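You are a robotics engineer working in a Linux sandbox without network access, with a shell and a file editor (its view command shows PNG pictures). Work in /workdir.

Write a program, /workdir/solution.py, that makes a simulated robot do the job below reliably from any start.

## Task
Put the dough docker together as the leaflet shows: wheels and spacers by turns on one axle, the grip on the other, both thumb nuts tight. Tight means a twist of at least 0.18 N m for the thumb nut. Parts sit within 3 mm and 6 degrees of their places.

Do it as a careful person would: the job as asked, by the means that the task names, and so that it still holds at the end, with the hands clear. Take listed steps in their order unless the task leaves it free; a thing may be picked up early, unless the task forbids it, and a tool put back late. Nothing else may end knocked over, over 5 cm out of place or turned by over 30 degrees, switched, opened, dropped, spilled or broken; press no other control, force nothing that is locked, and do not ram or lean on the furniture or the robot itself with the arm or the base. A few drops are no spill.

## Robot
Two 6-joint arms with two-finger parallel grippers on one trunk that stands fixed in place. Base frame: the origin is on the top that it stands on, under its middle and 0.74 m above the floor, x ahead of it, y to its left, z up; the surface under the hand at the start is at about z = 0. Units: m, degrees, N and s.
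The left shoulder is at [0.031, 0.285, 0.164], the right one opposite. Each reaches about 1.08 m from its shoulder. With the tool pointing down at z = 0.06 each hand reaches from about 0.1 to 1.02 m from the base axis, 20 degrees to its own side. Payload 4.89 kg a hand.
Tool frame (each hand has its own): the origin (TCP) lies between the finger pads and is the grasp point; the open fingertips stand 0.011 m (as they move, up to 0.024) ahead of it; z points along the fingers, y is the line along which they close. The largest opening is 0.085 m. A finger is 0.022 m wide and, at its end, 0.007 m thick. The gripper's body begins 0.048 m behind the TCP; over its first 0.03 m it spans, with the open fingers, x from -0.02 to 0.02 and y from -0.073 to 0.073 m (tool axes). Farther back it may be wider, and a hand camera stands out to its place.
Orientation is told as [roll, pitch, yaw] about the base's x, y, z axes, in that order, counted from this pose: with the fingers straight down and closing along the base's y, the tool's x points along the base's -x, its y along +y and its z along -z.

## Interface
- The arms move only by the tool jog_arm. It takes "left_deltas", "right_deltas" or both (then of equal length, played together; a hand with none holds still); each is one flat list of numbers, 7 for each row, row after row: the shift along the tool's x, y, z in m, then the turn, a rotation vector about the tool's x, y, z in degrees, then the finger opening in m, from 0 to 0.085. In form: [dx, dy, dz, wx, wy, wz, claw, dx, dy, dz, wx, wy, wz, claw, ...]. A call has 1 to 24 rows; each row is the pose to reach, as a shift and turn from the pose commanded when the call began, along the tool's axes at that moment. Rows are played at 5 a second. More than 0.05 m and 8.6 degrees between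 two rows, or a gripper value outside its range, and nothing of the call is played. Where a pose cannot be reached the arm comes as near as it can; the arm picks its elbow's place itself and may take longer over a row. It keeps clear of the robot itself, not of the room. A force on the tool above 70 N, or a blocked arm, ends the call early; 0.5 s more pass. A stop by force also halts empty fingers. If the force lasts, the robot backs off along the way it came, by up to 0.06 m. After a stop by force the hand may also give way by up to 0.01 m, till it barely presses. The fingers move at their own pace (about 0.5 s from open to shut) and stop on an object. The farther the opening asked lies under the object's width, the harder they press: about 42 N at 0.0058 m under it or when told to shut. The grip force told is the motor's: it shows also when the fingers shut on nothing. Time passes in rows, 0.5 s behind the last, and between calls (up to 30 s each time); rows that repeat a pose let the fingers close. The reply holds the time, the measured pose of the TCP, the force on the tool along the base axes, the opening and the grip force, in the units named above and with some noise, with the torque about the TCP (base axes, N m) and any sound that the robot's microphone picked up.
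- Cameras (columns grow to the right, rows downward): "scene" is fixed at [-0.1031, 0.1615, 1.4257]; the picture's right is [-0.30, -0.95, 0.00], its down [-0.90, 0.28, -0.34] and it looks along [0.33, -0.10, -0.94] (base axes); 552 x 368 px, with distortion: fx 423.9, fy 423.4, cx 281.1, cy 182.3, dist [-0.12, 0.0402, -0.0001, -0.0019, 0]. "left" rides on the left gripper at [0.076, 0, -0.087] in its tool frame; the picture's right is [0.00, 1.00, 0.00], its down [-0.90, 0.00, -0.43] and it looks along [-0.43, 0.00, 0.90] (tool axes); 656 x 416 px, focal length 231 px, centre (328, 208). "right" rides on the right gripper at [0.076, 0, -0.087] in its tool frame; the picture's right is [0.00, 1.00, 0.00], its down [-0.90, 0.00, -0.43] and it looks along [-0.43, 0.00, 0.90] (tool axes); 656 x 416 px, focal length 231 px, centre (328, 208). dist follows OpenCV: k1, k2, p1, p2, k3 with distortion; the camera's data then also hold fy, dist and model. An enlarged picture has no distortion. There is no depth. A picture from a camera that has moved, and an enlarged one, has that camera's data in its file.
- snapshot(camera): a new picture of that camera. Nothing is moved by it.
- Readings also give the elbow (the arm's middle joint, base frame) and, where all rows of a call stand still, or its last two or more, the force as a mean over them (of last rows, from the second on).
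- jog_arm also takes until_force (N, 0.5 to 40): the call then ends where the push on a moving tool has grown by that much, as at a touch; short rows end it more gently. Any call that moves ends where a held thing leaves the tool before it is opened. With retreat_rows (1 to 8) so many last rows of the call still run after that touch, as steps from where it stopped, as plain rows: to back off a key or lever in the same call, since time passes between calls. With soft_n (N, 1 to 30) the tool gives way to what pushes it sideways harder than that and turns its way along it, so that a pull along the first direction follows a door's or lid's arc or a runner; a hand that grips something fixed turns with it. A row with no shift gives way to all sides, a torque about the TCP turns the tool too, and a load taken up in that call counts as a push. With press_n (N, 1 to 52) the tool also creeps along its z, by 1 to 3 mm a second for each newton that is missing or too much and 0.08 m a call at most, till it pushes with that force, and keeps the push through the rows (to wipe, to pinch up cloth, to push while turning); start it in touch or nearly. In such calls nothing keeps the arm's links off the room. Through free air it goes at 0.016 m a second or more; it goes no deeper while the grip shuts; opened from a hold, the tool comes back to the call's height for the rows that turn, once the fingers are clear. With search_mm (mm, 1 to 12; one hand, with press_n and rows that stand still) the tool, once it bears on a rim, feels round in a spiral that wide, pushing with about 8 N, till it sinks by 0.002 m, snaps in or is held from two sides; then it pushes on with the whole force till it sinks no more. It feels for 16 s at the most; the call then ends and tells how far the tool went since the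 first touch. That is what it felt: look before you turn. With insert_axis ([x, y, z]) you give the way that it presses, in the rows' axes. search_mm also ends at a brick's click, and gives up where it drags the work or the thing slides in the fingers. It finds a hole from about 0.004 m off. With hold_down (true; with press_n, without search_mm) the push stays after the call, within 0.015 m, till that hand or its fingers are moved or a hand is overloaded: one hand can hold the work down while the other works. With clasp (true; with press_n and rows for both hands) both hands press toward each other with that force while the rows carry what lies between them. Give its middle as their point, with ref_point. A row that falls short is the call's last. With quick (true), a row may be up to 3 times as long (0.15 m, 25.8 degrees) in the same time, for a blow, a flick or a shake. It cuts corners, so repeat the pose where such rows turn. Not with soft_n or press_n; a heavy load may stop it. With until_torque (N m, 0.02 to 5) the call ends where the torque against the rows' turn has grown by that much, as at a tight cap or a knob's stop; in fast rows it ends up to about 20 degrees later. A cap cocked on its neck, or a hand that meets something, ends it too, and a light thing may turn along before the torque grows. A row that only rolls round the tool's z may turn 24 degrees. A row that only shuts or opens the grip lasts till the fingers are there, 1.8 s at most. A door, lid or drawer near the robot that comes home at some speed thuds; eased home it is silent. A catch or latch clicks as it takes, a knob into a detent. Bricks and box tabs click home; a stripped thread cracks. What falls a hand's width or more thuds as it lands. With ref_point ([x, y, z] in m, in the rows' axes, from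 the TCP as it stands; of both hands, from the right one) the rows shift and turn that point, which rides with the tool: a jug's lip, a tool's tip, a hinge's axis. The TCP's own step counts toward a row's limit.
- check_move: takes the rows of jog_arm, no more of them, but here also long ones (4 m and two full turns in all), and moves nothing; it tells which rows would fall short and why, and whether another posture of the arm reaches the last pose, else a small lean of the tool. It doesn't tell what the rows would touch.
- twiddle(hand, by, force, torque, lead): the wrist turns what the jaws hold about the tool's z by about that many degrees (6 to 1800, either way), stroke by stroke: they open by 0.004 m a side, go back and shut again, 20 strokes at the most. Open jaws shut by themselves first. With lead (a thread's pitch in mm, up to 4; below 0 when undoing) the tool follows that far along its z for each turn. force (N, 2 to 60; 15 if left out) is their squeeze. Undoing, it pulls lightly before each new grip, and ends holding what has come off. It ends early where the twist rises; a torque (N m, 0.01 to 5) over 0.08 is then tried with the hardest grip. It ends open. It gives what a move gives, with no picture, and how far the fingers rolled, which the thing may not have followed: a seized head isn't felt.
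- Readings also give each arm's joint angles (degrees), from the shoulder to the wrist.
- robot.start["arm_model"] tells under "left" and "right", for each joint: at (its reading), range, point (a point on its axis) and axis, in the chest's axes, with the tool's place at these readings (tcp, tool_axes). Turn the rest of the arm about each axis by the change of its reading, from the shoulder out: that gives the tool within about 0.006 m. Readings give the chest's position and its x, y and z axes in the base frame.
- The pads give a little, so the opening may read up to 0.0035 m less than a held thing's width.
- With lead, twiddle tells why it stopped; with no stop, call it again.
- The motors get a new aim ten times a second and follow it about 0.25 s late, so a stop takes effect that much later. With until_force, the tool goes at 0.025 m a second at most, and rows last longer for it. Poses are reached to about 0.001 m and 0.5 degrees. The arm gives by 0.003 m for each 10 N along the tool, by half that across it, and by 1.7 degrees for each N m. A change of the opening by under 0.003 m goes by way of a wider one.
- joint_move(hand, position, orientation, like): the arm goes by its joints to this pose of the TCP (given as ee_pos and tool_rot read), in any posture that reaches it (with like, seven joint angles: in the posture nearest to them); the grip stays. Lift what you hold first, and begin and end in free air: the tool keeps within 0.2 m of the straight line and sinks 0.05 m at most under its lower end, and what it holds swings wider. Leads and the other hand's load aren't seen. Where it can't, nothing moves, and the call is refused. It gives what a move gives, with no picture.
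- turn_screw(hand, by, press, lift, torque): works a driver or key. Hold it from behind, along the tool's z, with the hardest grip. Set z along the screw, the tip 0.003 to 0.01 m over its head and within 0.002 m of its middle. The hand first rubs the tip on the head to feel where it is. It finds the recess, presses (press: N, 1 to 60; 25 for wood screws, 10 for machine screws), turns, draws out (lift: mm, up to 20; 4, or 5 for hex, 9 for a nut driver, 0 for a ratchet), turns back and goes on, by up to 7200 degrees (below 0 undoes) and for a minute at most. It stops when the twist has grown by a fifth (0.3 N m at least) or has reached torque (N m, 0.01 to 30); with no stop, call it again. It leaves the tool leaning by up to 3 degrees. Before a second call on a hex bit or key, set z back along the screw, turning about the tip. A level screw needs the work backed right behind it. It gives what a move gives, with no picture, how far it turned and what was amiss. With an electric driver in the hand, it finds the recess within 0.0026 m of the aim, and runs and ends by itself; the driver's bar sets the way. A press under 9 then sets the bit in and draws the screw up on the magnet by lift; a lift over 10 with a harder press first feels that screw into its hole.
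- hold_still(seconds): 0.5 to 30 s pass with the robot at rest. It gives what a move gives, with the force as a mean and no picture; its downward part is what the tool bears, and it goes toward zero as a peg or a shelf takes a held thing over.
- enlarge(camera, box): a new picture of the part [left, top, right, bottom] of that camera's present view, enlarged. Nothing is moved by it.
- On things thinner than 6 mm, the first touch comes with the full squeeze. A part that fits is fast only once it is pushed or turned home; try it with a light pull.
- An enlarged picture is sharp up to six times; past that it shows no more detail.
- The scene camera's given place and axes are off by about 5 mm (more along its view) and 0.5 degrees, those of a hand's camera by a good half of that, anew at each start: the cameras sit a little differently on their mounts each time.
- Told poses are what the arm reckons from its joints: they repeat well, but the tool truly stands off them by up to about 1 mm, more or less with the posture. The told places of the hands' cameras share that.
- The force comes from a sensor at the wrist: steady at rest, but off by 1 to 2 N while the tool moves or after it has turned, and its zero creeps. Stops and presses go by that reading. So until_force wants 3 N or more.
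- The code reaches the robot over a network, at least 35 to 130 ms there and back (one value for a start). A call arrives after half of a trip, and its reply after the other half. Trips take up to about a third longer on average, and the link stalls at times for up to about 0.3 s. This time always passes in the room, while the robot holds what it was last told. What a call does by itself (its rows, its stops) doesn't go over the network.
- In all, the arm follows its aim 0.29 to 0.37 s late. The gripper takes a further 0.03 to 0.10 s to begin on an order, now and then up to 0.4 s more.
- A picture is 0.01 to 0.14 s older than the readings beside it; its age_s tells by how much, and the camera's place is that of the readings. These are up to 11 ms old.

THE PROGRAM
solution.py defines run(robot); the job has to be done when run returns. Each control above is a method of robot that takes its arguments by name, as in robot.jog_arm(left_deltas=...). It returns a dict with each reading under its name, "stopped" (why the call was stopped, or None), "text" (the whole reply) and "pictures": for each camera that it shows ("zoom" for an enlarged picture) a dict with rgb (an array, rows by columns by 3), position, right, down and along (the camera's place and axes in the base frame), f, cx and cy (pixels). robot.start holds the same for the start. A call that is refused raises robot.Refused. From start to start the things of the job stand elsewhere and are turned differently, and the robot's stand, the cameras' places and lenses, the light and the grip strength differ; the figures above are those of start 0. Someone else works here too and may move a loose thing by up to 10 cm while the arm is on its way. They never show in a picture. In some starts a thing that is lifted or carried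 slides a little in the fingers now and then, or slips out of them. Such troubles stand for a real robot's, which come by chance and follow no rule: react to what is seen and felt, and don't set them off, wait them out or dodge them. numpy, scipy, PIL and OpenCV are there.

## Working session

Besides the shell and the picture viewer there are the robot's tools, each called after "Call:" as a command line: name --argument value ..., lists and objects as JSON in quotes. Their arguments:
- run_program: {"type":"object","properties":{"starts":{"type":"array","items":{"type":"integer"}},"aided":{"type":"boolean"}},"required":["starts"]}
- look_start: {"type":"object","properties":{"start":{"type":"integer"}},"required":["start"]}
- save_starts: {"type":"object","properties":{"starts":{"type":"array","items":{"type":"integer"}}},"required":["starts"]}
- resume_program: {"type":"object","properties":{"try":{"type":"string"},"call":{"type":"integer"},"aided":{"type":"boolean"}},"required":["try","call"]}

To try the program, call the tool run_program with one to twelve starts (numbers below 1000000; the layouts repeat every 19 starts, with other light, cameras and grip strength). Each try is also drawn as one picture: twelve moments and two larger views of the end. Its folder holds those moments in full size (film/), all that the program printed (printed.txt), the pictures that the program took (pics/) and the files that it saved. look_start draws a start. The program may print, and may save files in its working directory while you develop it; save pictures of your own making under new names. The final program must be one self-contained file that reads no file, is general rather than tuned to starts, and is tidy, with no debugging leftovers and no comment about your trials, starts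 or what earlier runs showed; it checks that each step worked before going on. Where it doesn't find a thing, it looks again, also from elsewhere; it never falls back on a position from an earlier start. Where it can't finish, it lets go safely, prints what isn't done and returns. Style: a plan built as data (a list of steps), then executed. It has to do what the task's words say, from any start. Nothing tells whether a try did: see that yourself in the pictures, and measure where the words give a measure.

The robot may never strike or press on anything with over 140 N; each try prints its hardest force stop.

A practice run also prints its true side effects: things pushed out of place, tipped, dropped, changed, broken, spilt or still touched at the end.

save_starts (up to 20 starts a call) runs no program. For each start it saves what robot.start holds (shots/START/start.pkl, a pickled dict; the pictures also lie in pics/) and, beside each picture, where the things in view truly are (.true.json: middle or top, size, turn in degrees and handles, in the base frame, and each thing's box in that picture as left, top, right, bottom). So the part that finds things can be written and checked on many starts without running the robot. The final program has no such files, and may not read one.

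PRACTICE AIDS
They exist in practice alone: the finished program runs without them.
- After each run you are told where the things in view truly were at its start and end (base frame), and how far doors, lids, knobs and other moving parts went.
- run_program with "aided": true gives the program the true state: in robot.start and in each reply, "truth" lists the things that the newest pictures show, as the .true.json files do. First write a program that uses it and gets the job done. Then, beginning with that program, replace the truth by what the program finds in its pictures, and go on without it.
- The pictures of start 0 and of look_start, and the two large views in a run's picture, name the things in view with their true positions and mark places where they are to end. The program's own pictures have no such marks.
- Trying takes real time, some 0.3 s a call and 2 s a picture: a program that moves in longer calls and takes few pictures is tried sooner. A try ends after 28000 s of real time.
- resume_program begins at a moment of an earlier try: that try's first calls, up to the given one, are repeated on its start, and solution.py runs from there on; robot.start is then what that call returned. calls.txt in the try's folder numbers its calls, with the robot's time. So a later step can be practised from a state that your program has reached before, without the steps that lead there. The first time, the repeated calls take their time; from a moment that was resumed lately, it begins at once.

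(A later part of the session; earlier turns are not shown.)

```bash
cd /workdir && cat src/c_shapes.py src/d_view.py
```

```text
# ---------------------------------------------------------------- the things and their edges

def rim(corners, z, facing=1, hole=False, count=48):
    """Samples of a closed, level edge: place, tangent and the normals of the two faces that meet there."""
    corners = np.vstack([corners, corners[:1]])
    run = np.r_[0, np.cumsum(np.linalg.norm(np.diff(corners, axis=0), axis=1))]
    stations = (np.arange(count) + 0.5) / count * run[-1]
    places = np.column_stack([np.interp(stations, run, corners[:, 0]), np.interp(stations, run, corners[:, 1]), np.full(count, z)])
    tangents = np.column_stack([unit(np.diff(corners, axis=0))[np.searchsorted(run, stations) - 1], np.zeros(count)])
    face = np.tile(facing * UP, (count, 1))
    return np.stack([places, tangents, face, face if hole else np.cross(tangents, UP)], axis=1)


def arc(radius, x=0.0, y=0.0, start=0, end=360, sides=72):
    return np.array([radius * heading(a)[:2] + [x, y] for a in np.linspace(start, end, sides + 1)[:sides + (end - start < 360)]])


def straight(start, end, count):
    """Samples of a straight edge that faces the hand's camera."""
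    return np.array([[place, unit(np.subtract(end, start)), -UP, -UP] for place in np.linspace(start, end, count)])


def both_ends(corners, z, **options):
    return [rim(corners, facing * z, facing, **options) for facing in (1, -1)]


def tube(start, end, radius, end_radius=None, count=6):
    """Samples of a round bar or cone: place on its axis, direction, radius and taper."""
    start, end = np.array(start, float), np.array(end, float)
    growth = 0.0 if end_radius is None else end_radius - radius
    share = (np.arange(count)[:, None] + 0.5) / count
    return np.column_stack([start + share * (end - start), np.tile(unit(end - start), (count, 1)), radius + share * growth,
                            np.full(count, growth / np.linalg.norm(end - start))])


@dataclass(eq=False)
class Shape:
    name: str
    size: float  # radius of a ball round it
    height: float
    rims: list
    tubes: list
    solids: list
    fringe: list = field(default_factory=list)  # solids that are in the way of others, but hide none of its own edges
    width: float = 0.0  # between the fingers
    period: float = 0.0  # the turn about its axis after which it looks the same; 0 if it is round
    stands: bool = False  # flat on the table, with its origin there


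@dataclass(eq=False)
class Thing:
    shape: Shape
    pose: Pose

    @property
    def axis(self):
        return self.pose.R[:, 2]

    def solids(self):
        return [replace(solid, pose=self.pose @ solid.pose) for solid in self.shape.solids + self.shape.fringe]

    def edges(self, eye):
        """Places and tangents of the edges that show from a point."""
        eye = self.pose.into(eye)
        rims = np.vstack(self.shape.rims)
        rims = rims[np.einsum("nij,nj->ni", rims[:, 2:], unit(eye - rims[:, 0])).max(axis=1) > 0.08]
        places, tangents = [rims[:, 0]], [rims[:, 1]]
        if self.shape.tubes:
            tubes = np.vstack(self.shape.tubes)
            tubes = tubes[np.linalg.norm(np.cross(unit(eye - tubes[:, :3]), tubes[:, 3:6]), axis=1) > 0.25]
            centre, along, radius, taper = np.split(tubes, [3, 6, 7], axis=1)
            across = np.cross(along, eye - centre)
            sine = radius / np.linalg.norm(across, axis=1, keepdims=True)
            for side in (-1, 1):
                normal = sine * np.cross(unit(across), along) + side * np.sqrt(np.abs(1 - sine ** 2)) * unit(across)
                places.append(centre + radius * normal)
                tangents.append(along + taper * normal)
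        places, tangents = np.vstack(places), np.vstack(tangents)
        shown = ~hidden(places, eye, self.shape.solids)
        return self.pose.out(places[shown]), tangents[shown] @ self.pose.R.T


def hidden(points, eye, solids):
    """Which of the points lie behind one of the solids."""
    behind = np.zeros(len(points), bool)
    if len(points):
        points = points + 0.002 * unit(eye - points)
        middle = points.mean(axis=0)
        spread, sight = np.linalg.norm(points - middle, axis=1).max(), eye - middle
        for solid in solids:
            centre, radius = solid.ball
            nearest = middle + np.clip((centre - middle) @ sight / (sight @ sight), 0, 1) * sight - centre
            if nearest @ nearest < (radius + spread) ** 2:
                behind |= solid.hides(points, eye)
    return behind


def bore(half):
    """The rims of the chamfered hole in a part that slides on an axle."""
    return both_ends(arc(6.85 * MM), half, hole=True, count=16) + both_ends(arc(5.3 * MM), half - 1.5 * MM, hole=True, count=24)


def side_outline(half):
    """The outline of the frame's base and of the side plate: square at the wheels, round at the grip."""
    corners = [arc(half - 10 * MM, -58 * MM, y * MM, start, start + 90, 6) for y, start in ((10, 90), (-10, 180))]
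    return np.vstack([arc(half, AXLE_X, 0, -90, 90, 12), *corners])


AXLE_X, BASE_TOP, SHOULDER, STUD_TOP, BOARD_TOP = 48 * MM, 5 * MM, 109 * MM, 125 * MM, 12 * MM
AXLES = {"wheel axle": np.array([-AXLE_X, 0, 0]), "grip axle": np.array([AXLE_X, 0, 0])}
BOARD_OUTLINE = np.vstack([arc(15 * MM, x * 85 * MM, y * 110 * MM, 90 * k, 90 * k + 90, 6)
                           for k, (x, y) in enumerate([(1, 1), (-1, 1), (-1, -1), (1, -1)])])
SPIKES = [heading(30 * k) for k in range(12)]

WHEEL = Shape(
    "wheel", 30 * MM, 16 * MM, width=57 * MM, period=30,
    rims=both_ends(arc(18.95 * MM), 7.4 * MM) + bore(8 * MM) + [np.array([[29.6 * MM * way, np.cross(UP, way), UP, -UP] for way in SPIKES])],
    tubes=[tube(20 * MM * way, 28 * MM * way, 3.3 * MM, 1.95 * MM, 3) for way in SPIKES],
    solids=[Cylinder(ORIGIN, 19 * MM, -8 * MM, 8 * MM)], fringe=[Cylinder(ORIGIN, 29.5 * MM, -2.5 * MM, 2.5 * MM)])
SPACER = Shape(
    "spacer", 13 * MM, 13 * MM, width=21.4 * MM,
    rims=both_ends(arc(10.8 * MM), 6.3 * MM) + bore(6.5 * MM), tubes=[tube(-6 * MM * UP, 6 * MM * UP, 10.9 * MM)],
    solids=[Cylinder(ORIGIN, 11 * MM, -6.5 * MM, 6.5 * MM)])
GRIP = Shape(
    "grip", 54 * MM, 103 * MM, width=29 * MM,
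    rims=both_ends(arc(14.85 * MM), 51.25 * MM, count=36) + bore(51.5 * MM), tubes=[tube(-50 * MM * UP, 50 * MM * UP, 14.95 * MM, count=24)],
    solids=[Cylinder(ORIGIN, 15 * MM, -51.5 * MM, 51.5 * MM)])
NUT = Shape(
    "nut", 16 * MM, 16 * MM, width=26.4 * MM, period=30,
    rims=[rim(arc(13.25 * MM, sides=12), 7.8 * MM), rim(arc(13.45 * MM, sides=12), -1.3 * MM, -1),
          rim(arc(7.6 * MM), -8 * MM, -1, count=24), *both_ends(arc(3.25 * MM), 8 * MM, hole=True, count=20)],
    tubes=[tube(-0.5 * MM * UP, 7 * MM * UP, 13.3 * MM, count=4)],
    solids=[Cylinder(ORIGIN, 13.6 * MM, -1.5 * MM, 8 * MM), Cylinder(ORIGIN, 7.7 * MM, -8 * MM, 0)])
PLATE = Shape(
    "side plate", 70 * MM, 5 * MM, width=40 * MM, period=360,
    rims=[rim(side_outline(20.1 * MM), 2.4 * MM, count=120)]
    + [rim(arc(3.2 * MM, x), 2.3 * MM, hole=True, count=16) for x in (-AXLE_X, AXLE_X)],
    tubes=[], solids=[Box(ORIGIN, (-68 * MM, -20 * MM, -2.5 * MM), (68 * MM, 20 * MM, 2.5 * MM))])
FRAME = Shape(
    "frame", 70 * MM, STUD_TOP, period=360, stands=True,
    rims=[rim(side_outline(19.7 * MM), 4.8 * MM, count=120)]
    + [rim(arc(radius, foot[0]), z, count=count) for foot in AXLES.values()
       for radius, z, count in ((5 * MM, SHOULDER - MM, 20), (2 * MM, STUD_TOP, 12))],
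    tubes=[tube(foot + low * UP, foot + high * UP, radius, count=count) for foot in AXLES.values()
           for low, high, radius, count in ((BASE_TOP, SHOULDER - MM, 5 * MM, 12), (SHOULDER, STUD_TOP - MM, 3 * MM, 4))],
    solids=[Box(ORIGIN, (-68 * MM, -20 * MM, 0), (68 * MM, 20 * MM, BASE_TOP))]
    + [Cylinder(upright(foot), radius, 0, top) for foot in AXLES.values() for radius, top in ((5 * MM, SHOULDER), (3 * MM, STUD_TOP))])
BOARD = Shape(
    "board", 160 * MM, BOARD_TOP, period=180, stands=True, rims=[rim(BOARD_OUTLINE, BOARD_TOP, count=160)], tubes=[],
    solids=[Box(ORIGIN, (-100 * MM, -125 * MM, 0), (100 * MM, 125 * MM, BOARD_TOP))])
PEG_BOARD = replace(  # the board that has a peg, and two rails for the side plate
    BOARD, period=360, fringe=[Cylinder(upright([55 * MM, 0, 0]), 5.5 * MM, 0, 37 * MM)]
    + [Box(upright([x * MM, 85 * MM, 0]), (-5 * MM, -27 * MM, 0), (5 * MM, 27 * MM, 24 * MM)) for x in (-35, 5)])
OPEN_FINGERS = Shape(
    "fingers", 60 * MM, 0, tubes=[], solids=[],
    rims=[straight(np.multiply(start, [MM, side * MM, MM]), np.multiply(end, [MM, side * MM, MM]), count) for side in (-1, 1)
          for start, end, count in (((5, 42.6, 10.44), (-6, 42.6, 10.44), 12), ((-10.7, 42.6, 5), (-10.7, 42.6, -25), 16),
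                                    ((9.7, 44, 9.0), (9.7, 49, 9.0), 12))])


# ---------------------------------------------------------------- pictures, and fitting a thing's edges to them

def lookup(image, pixels):
    """The image's values at an array of pixel places."""
    rows = pixels.reshape(len(pixels), -1, 2).astype(np.float32)
    values = cv2.remap(image, rows, None, cv2.INTER_LINEAR, borderMode=cv2.BORDER_CONSTANT)
    return values.reshape(pixels.shape[:-1] + image.shape[2:])


def slopes(shades, blur=1.0):
    """The slope of each colour channel along the columns and along the rows."""
    smooth = cv2.GaussianBlur(shades, (0, 0), blur)
    return [cv2.Sobel(smooth, cv2.CV_32F, *order, scale=1 / 8) for order in ((1, 0), (0, 1))]


def edge_field(du, dv, floor):
    """Per pixel, the doubled angle of the edge's normal as a vector, near 1 long on a clear edge."""
    uu, vv, uv = (du * du).sum(-1), (dv * dv).sum(-1), (du * dv).sum(-1)
    return np.stack([uu - vv, 2 * uv], axis=-1) / (uu + vv + floor ** 2)[..., None]


def doubled(normals):
    return np.stack([normals[:, 0] ** 2 - normals[:, 1] ** 2, 2 * normals[:, 0] * normals[:, 1]], axis=-1)


class View:
    """A picture from a hand's camera."""

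    def __init__(self, picture, tool, mount, opening):
        self.rgb, self.focus = picture["rgb"], picture["f"]
        self.centre = np.array([picture["cx"], picture["cy"]]) - 0.5
        self.tool, self.mount, self.screens = tool, mount, finger_boxes(tool, opening)
        self.shades = np.log(self.rgb.astype(np.float32) + 20)
        self.shades -= 0.6 * self.shades.mean(axis=2, keepdims=True)  # colour tells more than brightness
        self.du, self.dv = slopes(self.shades)
        self.floor = 2.5 * float(np.median(np.sqrt((self.du ** 2 + self.dv ** 2).sum(-1)))) + 0.001
        self.field = edge_field(self.du, self.dv, self.floor)

    @property
    def camera(self):
        return self.tool @ self.mount

    def project(self, points):
        local = self.camera.into(points)
        return self.centre + self.focus * local[..., :2] / np.maximum(local[..., 2:], 1e-3)

    def rays(self, pixels):
        return unit(np.column_stack([(pixels - self.centre) / self.focus, np.ones(len(pixels))]) @ self.camera.R.T)

    def grain(self, point):
        """The size of a pixel at a point."""
        return max(self.camera.into(point)[2], 0.02) / self.focus

    def sees(self, points, solids=()):
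        pixels = self.project(points)
        seen = np.all((pixels > 2) & (pixels < np.array(self.rgb.shape[1::-1]) - 3), axis=-1)
        seen[seen] = ~hidden(points[seen], self.camera.p, [*self.screens, *solids])
        return seen

    def outline(self, thing, solids=()):
        """Places, pixels and pixel normals of a thing's edges, as far as they are in sight."""
        places, tangents = thing.edges(self.camera.p)
        seen = self.sees(places, solids)
        pixels = self.project(places[seen])
        along = unit(self.project(places[seen] + 1e-4 * tangents[seen]) - pixels)
        return places[seen], pixels, along[:, ::-1] * [1, -1]

    def nearest_edges(self, pixels, normals, reach):
        """How far along each normal the likeliest edge lies, in pixels, and how clear it is."""
        steps = np.linspace(-reach, reach, 2 * int(np.ceil(reach)) + 3)
        probes = pixels[:, None] + steps[:, None] * normals[:, None]
        du, dv = lookup(self.du, probes), lookup(self.dv, probes)
        nu, nv = normals.T[:, :, None, None]
        across, along = np.linalg.norm(du * nu + dv * nv, axis=-1), np.linalg.norm(du * nv - dv * nu, axis=-1)
        before, middle, after = across[:, :-2], across[:, 1:-1], across[:, 2:]
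        clear = np.maximum(across - 1.5 * along, 0)[:, 1:-1] * ((middle >= before) & (middle > after))
        offsets = steps[1:-1] + (steps[1] - steps[0]) * (before - after) / np.minimum(2 * (before + after - 2 * middle), -1e-9)
        best = (np.arange(len(pixels)), np.argmax(np.sqrt(clear) * np.exp(-(steps[1:-1] / reach) ** 2), axis=1))
        return np.clip(offsets[best], -reach, reach), clear[best] ** 2 / (clear[best] ** 2 + self.floor ** 2)


def nudged(pose, change):
    """A pose after a shift and a turn about its own origin (radians), both in the base's axes."""
    return Pose(pose.p + change[:3], Rot.from_rotvec(change[3:]).as_matrix() @ pose.R)


def refine(thing, views, solids, leeway, reaches=(2, 1.5, 1, 0.7, 0.5, 0.5)):
    """Draw a thing onto the edges near it. leeway: how far it may shift (m) and turn (degrees) along x, y and z."""
    stiffness = np.diag(1 / np.r_[leeway[:3], np.radians(leeway[3:])] ** 2)
    change = np.zeros(6)
    for reach in reaches:
        now = Thing(thing.shape, nudged(thing.pose, change))
        normal, pull = stiffness.copy(), -stiffness @ change
        for view in views:
            places, pixels, normals = view.outline(now, solids)
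            if len(places) < 8:
                continue
            grain, camera = view.grain(now.pose.p), view.camera
            span = max(reach * MM / grain, 1.5 + reach / 2)
            offsets, clear = view.nearest_edges(pixels, normals, span)
            local = camera.into(places)
            slope = np.column_stack([normals, -(normals * local[:, :2]).sum(1) / local[:, 2]])
            slope = (slope * view.focus / local[:, 2:]) @ camera.R.T
            rows = np.hstack([slope, np.cross(places - now.pose.p, slope)])
            weights = 0.2 * clear / (1 + (offsets / (0.5 * span)) ** 2) / (0.3 ** 2 + (0.15 * MM / grain) ** 2)
            normal += rows.T @ (rows * weights[:, None])
            pull += rows.T @ (offsets * weights)
        change = change + np.linalg.solve(normal, pull)
    return Thing(thing.shape, nudged(thing.pose, change))


def match(thing, views, solids):
    """The share of a thing's edges that the pictures bear out."""
    found = []
    for view in views:
        _, pixels, normals = view.outline(thing, solids)
        if len(pixels):
            allowed = max(0.4 * MM / view.grain(thing.pose.p), 0.8)
            offsets, clear = view.nearest_edges(pixels, normals, 1.5 * allowed + 0.5)
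            found.extend(clear * (np.abs(offsets) < allowed))
    return sum(found) / max(len(found), 30)


def shortlist(guesses, shifts, views, solids, blur, keep):
    """The few best of the guessed poses, which share one place, each at the best of the given shifts."""
    place = guesses[0].pose.p
    scores, counts = np.zeros((len(guesses), len(shifts))), np.zeros(len(guesses))
    for view in views:
        spread = max(blur / view.grain(place), 0.6)
        field = cv2.GaussianBlur(view.field, (0, 0), spread)
        moves = np.clip((view.project(place + shifts) - view.project(place)) / (2 * spread), -40, 40)
        low, high = np.floor(moves.min(axis=0)), np.ceil(moves.max(axis=0))
        offsets = 2 * spread * np.stack(np.meshgrid(*map(np.arange, low, high + 1)), axis=-1)
        for k, guess in enumerate(guesses):
            _, pixels, normals = view.outline(guess, solids)
            thin = slice(None, None, len(pixels) // 80 + 1)
            if len(pixels):
                found = lookup(field, pixels[thin] + offsets[:, :, None])
                scores[k] += lookup(np.tensordot(found, doubled(normals[thin]).astype(np.float32)), moves - low)
                counts[k] += len(pixels[thin])
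    order = np.argsort(-scores.max(axis=1) / np.maximum(counts, 20))[:keep]
    return [Thing(guesses[k].shape, guesses[k].pose.shifted(shifts[scores[k].argmax()])) for k in order]


def grid(step, *spans):
    """All shifts up to the spans along x, y and z."""
    return np.stack(np.meshgrid(*[step * np.arange(-round(span / step), round(span / step) + 1) for span in spans]), axis=-1).reshape(-1, 3)
```

```bash
cd /workdir && cat src/e_calibrate.py src/f_find.py
```

```text
# ---------------------------------------------------------------- where a camera truly sits on its hand

def crossing(first, first_pixels, second, second_pixels):
    """By how much matching rays of two views miss each other (in pixels), and where they pass."""
    a, b, between = first.rays(first_pixels), second.rays(second_pixels), second.camera.p - first.camera.p
    across = np.cross(a, b)
    sine = np.maximum(np.linalg.norm(across, axis=1), 1e-6)
    distance = (np.cross(between, b) * across).sum(1) / sine ** 2
    miss = across @ between / sine * first.focus / np.maximum(distance, 1e-3)
    return np.where(sine > 0.08, miss, 1e3), first.camera.p + distance[:, None] * a


def matched_features(views):
    sift = cv2.SIFT_create(contrastThreshold=0.012, enable_precise_upscale=True)
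    features, pairs = [], []
    for view in views:
        keys, marks = sift.detectAndCompute(cv2.cvtColor(view.rgb, cv2.COLOR_RGB2GRAY), None)
        pixels = np.array([key.pt for key in keys])
        free = view.sees(view.camera.p + 0.3 * view.rays(pixels))
        features.append((view, pixels[free], marks[free]))
    for (first, a, a_marks), (second, b, b_marks) in itertools.combinations(features, 2):
        kept = [m for m, n in cv2.BFMatcher().knnMatch(a_marks, b_marks, k=2) if m.distance < 0.75 * n.distance]
        a, b = a[[m.queryIdx for m in kept]], b[[m.trainIdx for m in kept]]
        miss, points = crossing(first, a, second, b)
        sound = (np.abs(miss) < 6) & (points[:, 2] > -0.03) & (np.linalg.norm(points - first.camera.p, axis=1) < 0.7)
        pairs.append((first, a[sound], second, b[sound]))
    return pairs


def calibrate(views):
    """Set the views' mount so that their rays meet and the open fingers lie where they belong.

    Returns the mount, with the points in the room where the rays meet."""
    pairs = matched_features(views)

    def misses(change, mount, freedom):
        for view in views:
            view.mount = nudged(ORIGIN, change * freedom) @ mount
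        return np.concatenate([crossing(*pair)[0] for pair in pairs] + [0.3 * change])

    def adjust(mount, shift):
        given = (mount, np.repeat([shift, 0.005], 3))
        misses(least_squares(misses, np.zeros(6), args=given, loss="cauchy", f_scale=0.4).x, *given)

    adjust(CAMERA_MOUNT, 0.003)
    at_hand = [copy.copy(view) for view in views]
    for view in at_hand:
        view.tool, view.screens = ORIGIN, []
    fingers = refine(Thing(OPEN_FINGERS, ORIGIN), at_hand, [], (0.005, 0.005, 0.005, 0.01, 0.01, 0.01))
    adjust(fingers.pose.inverse() @ views[0].mount, 0.0)
    return views[0].mount, np.vstack([points[np.abs(miss) < 0.7] for miss, points in (crossing(*pair) for pair in pairs)])


# ---------------------------------------------------------------- where exactly a thing is

LOOSE = (0.01, 0.01, 0.01, 15, 15, 15)
LEVEL = (0.01, 0.01, 0.01, 0.2, 0.2, 15)
ON_TABLE = (0.01, 0.01, 0.001, 0.15, 0.15, 15)


def tilted(tilts, spacing):
    """Rotations that lean z by each of the tilts, to sides about so many degrees apart on the sphere."""
    return [turn(heading(side), tilt) for tilt in tilts
            for side in np.linspace(0, 360, max(1, round(360 * np.sin(np.radians(tilt)) / spacing)), endpoint=False)]


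def attitudes(thing):
    """The rotations in which a thing like this may lie."""
    shape = thing.shape
    if shape is WHEEL:
        return [R @ turn(UP, spin) for R in tilted((0, 15, 30), 14) for spin in range(0, 30, 6)]
    if shape is SPACER:
        return tilted(range(0, 91, 18), 20)
    if shape is NUT:
        return tilted(range(0, 181, 20), 22) + [turn(UP, spin) for spin in (10, 20)]
    if shape is GRIP:
        lying = [turn(UP, spin) @ thing.pose.R for spin in range(-12, 13, 3)]
        return [np.eye(3)] + [R @ turn(np.cross(UP, R.T @ UP), tilt) for R in lying for tilt in (-7, 0, 7)]
    return [turn(UP, end + spin) @ thing.pose.R for end in (0, 180) for spin in np.arange(-6, 6.1, 1.5)]


def settle(thing, views, solids):
    """Refine a thing's pose; what is all but level is taken to be level."""
    if thing.shape.stands:
        return refine(Thing(thing.shape, upright(at_height(thing.pose.p, 0), bearing(thing.pose.R[:, 0]))), views, solids, ON_TABLE)
    thing = refine(thing, views, solids, LOOSE)
    for end in (UP, -UP):
        if angle(thing.axis, end) < 12:
            level = refine(Thing(thing.shape, Pose(thing.pose.p, swing(thing.axis, end) @ thing.pose.R)), views, solids, LEVEL)
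            if match(level, views, solids) > match(thing, views, solids) - 0.07:
                return level
    return thing


def locate(thing, views, solids, span=0.009, guesses=None):
    """Search the pictures round a thing's supposed place, in all attitudes; returns it and how well it matches."""
    guesses = guesses or [thing] + [Thing(thing.shape, Pose(thing.pose.p, R)) for R in attitudes(thing)]
    step = max(span / 6, MM)
    shifts = grid(step, span, span, 0 if thing.shape.stands else span)
    best = [settle(guess, views, solids) for guess in shortlist(guesses, shifts, views, solids, step / 2, 5)]
    return max(((found, match(found, views, solids)) for found in best), key=lambda entry: entry[1])


# ---------------------------------------------------------------- what lies where on the table

CELL = 0.002
CHART = np.stack(np.meshgrid(CELL * np.arange(-10, 310), CELL * np.arange(-290, 310), indexing="ij"), axis=-1)


def chart_at(z):
    return np.dstack([CHART, np.full(CHART.shape[:2], z)])


def clear_pixels(view, solids):
    """Per pixel, whether the table is in sight there."""
    rows, columns = view.rgb.shape[:2]
    pixels = np.stack(np.meshgrid(np.arange(1.5, columns, 4), np.arange(1.5, rows, 4)), axis=-1)
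    rays = view.rays(pixels.reshape(-1, 2))
    ground = view.camera.p + rays * (view.camera.p[2] / np.maximum(-rays[:, 2:], 0.3))
    clear = (rays[:, 2] < -0.45) & ~hidden(ground, view.camera.p, [*view.screens, *solids])
    return cv2.resize(cv2.erode(clear.reshape(pixels.shape[:2]).astype(np.float32), np.ones((3, 3))), (columns, rows))


def peaks(score, least, count):
    """The cells of the highest separate peaks of a map."""
    cells = np.argwhere((score == ndimage.maximum_filter(score, 11)) & (score > least))
    return sorted(map(tuple, cells), key=lambda cell: -score[cell])[:count]


def disc(radius):
    return (np.hypot(*np.ogrid[-25:26, -25:26]) * CELL <= radius).astype(np.float32)


class Chart:
    """The table from above, put together from several views."""

    def __init__(self, views, solids):
        self.views = views
        self.clear = [clear_pixels(view, solids) for view in views]
        self.redness, self.yellowness, self.brightness = np.moveaxis(self.tints(), -1, 0)
        self.spectra = {}

    def layers(self, z):
        """For each view, where a level plane lies in its picture, and how much the view counts there."""
        points = chart_at(z)
        for view, clear in zip(self.views, self.clear):
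            pixels, sight = view.project(points), unit(view.camera.p - points)
            yield view, pixels, (lookup(clear, pixels) > 0.99) * sight[..., 2] ** 3

    def tints(self):
        """Redness, yellowness and brightness, each against the bare table's."""
        stack = []
        for view, pixels, weight in self.layers(0.018):
            red, green, blue = np.moveaxis(np.log(lookup(view.rgb, pixels) + 8.0), -1, 0)
            tint = np.dstack([red - green, green - blue, green]).astype(np.float32)
            seen = tint[weight > 0.25]
            if len(seen) > 2000:
                tint -= np.median(seen[seen[:, 1] >= np.median(seen[:, 1])], axis=0)
                stack.append(np.where(weight[..., None] > 0.25, tint, np.inf))
        stack = np.sort(stack, axis=0)
        count = np.isfinite(stack).sum(axis=0, keepdims=True)
        middle = sum(np.take_along_axis(stack, np.maximum(count - k, 0) // 2 % len(stack), axis=0)[0] for k in (0, 1)) / 2
        return np.where(np.isfinite(middle), middle, 0)

    def spectrum(self, z):
        """The Fourier transform of the edges that the views agree on at a height."""
        if z not in self.spectra:
            total, weights = 0, 0.7
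            for view, pixels, weight in self.layers(z):
                dy, dx = slopes(lookup(view.shades, pixels), 0.9)
                weight = weight * cv2.erode((weight > 0).astype(np.uint8), np.ones((5, 5)))
                total, weights = total + edge_field(dx, dy, 2 * view.floor) * weight[..., None], weights + weight
            self.spectra[z] = fft.fft2((total @ [1, 1j] / weights).astype(np.complex64))
        return self.spectra[z]

    def blobs(self, shape, mask, inner, outer, count):
        """Small things, where a mask fills a disc and leaves a ring round it empty."""
        ring = disc(outer + 0.008) - disc(outer)
        score = cv2.filter2D(mask.astype(np.float32), -1, disc(inner) / disc(inner).sum() - ring / ring.sum())
        return [Thing(shape, upright([*CHART[cell], 0.013])) for cell in peaks(cv2.GaussianBlur(score, (0, 0), 1.5), 0.2, count)]

    def outlines(self, shape, attitudes, heights, rise, count):
        """Things whose outline shows from above, in the given attitudes, with that outline so far over their origin."""
        best, choice = np.zeros(CHART.shape[:2]), np.zeros((*CHART.shape[:2], 2), int)
        for k, R in enumerate(attitudes):
            places, tangents = Thing(shape, Pose(np.zeros(3), R)).edges(100 * UP)
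            level = np.abs(places[:, 2] - rise) < 0.003
            stamp = np.zeros(CHART.shape[:2], np.complex64)
            np.add.at(stamp, tuple(np.round(places[level, :2] / CELL).astype(int).T), -doubled(unit(tangents[level, :2])) @ [1, 1j])
            stamp = np.conj(fft.fft2(stamp)) / level.sum()
            for z in heights:
                score = fft.ifft2(self.spectrum(z) * stamp).real
                choice[score > best], best = (k, heights.index(z)), np.maximum(score, best)
        return [Thing(shape, Pose(np.r_[CHART[cell], heights[choice[cell][1]] - rise], attitudes[choice[cell][0]]))
                for cell in peaks(best, 0.12, count)]

    def candidates(self, shape, count):
        """Where things of a shape may be."""
        spins = [turn(UP, spin) for spin in range(0, 180, 3)]
        plain = (self.redness < -0.08) & (self.yellowness < -0.14)
        if shape is WHEEL:
            return self.blobs(shape, plain & (self.brightness > -0.3), 0.02, 0.033, count)
        if shape is SPACER:
            return self.blobs(shape, (self.redness > 0.33) & (self.yellowness < 0.12), 0.009, 0.018, count)
        if shape is NUT:
            return self.blobs(shape, (self.redness < -0.06) & (self.brightness < -0.25), 0.011, 0.019, count)
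        if shape is GRIP:
            return (self.outlines(shape, [np.eye(3)], (0.103, 0.115), shape.height / 2, count)
                    + self.outlines(shape, [R @ turn([0, 1, 0], 90) for R in spins], (0.016, 0.028), 0, count))
        if shape is PLATE:
            return self.outlines(shape, spins, (0.005, 0.016, 0.028), shape.height / 2, count)
        if shape is BOARD:
            return self.outlines(shape, spins, (BOARD_TOP,), BOARD_TOP, count)
        on_top = self.outlines(PLATE, spins, (SHOULDER + PLATE.height,), PLATE.height / 2, count) if shape is not FRAME else []
        return [Thing(shape, Pose(at_height(found.pose.p, 0), found.pose.R))
                for found in self.outlines(FRAME, spins, (0.005,), BASE_TOP, count) + on_top]

    def best_views(self, thing, solids):
        """The views that show a thing best."""
        def worth(view):
            return len(view.outline(thing, solids)[0]) * unit(view.camera.p - thing.pose.p)[2] / view.grain(thing.pose.p)
        return sorted(self.views, key=worth)[-4:]

    def find(self, shape, count, solids):
        """Up to so many things of a shape, the surest first, that lie clear of the solids and of each other."""
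        def free(thing):
            return shape.stands or gap_to_solids(np.r_[thing.pose.p, 0.002][None], solids) > 0

        found = [locate(guess, self.best_views(guess, solids), solids, 0.012) for guess in self.candidates(shape, count + 2) if free(guess)]
        kept = []
        for thing, score in sorted(found, key=lambda entry: -entry[1]):
            if score > 0.3 and free(thing) and all(np.linalg.norm((thing.pose.p - other.pose.p)[:2]) > 0.9 * shape.size for other, _ in kept):
                kept.append((thing, score))
        return kept[:count]


def backdrop(points):
    """The leaflet and the wall behind it as solids, from the slanted plane on which most of the high points lie."""
    points = points[(points[:, 2] > 0.02) & (points[:, 0] > 0.25)]
    best = points[:0]
    for corners in np.random.default_rng(0).choice(points, (400, 3)) if len(points) else []:
        normal = unit(np.cross(*(corners[1:] - corners[0])))
        near = points[np.abs((points - corners[0]) @ normal) < 0.004]
        if 0.2 < abs(normal[2]) < 0.85 and len(near) > len(best):
            best = near
    if len(best) < 20:
        raise Setback("the leaflet was not seen")
    middle = best.mean(axis=0)
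    normal = np.linalg.svd(best - middle, full_matrices=False)[2][2]
    normal *= np.sign(normal[2])
    sideways = unit(np.cross(normal, UP))
    upward = np.cross(sideways, normal)
    face = Pose(middle - middle[2] / upward[2] * upward, np.column_stack([upward, sideways, normal]))
    low, high = np.percentile(face.into(best), [1, 99], axis=0) + [[-0.03], [0.03]]
    length = max(high[0], 0.33)
    return [Box(face, (0, low[1], -0.15), (length, high[1], 0)),
            Box(upright(at_height(face.out([length, 0, 0]), 0), bearing(upward)), (0.04, -2, 0), (1, 2, 2))]
```

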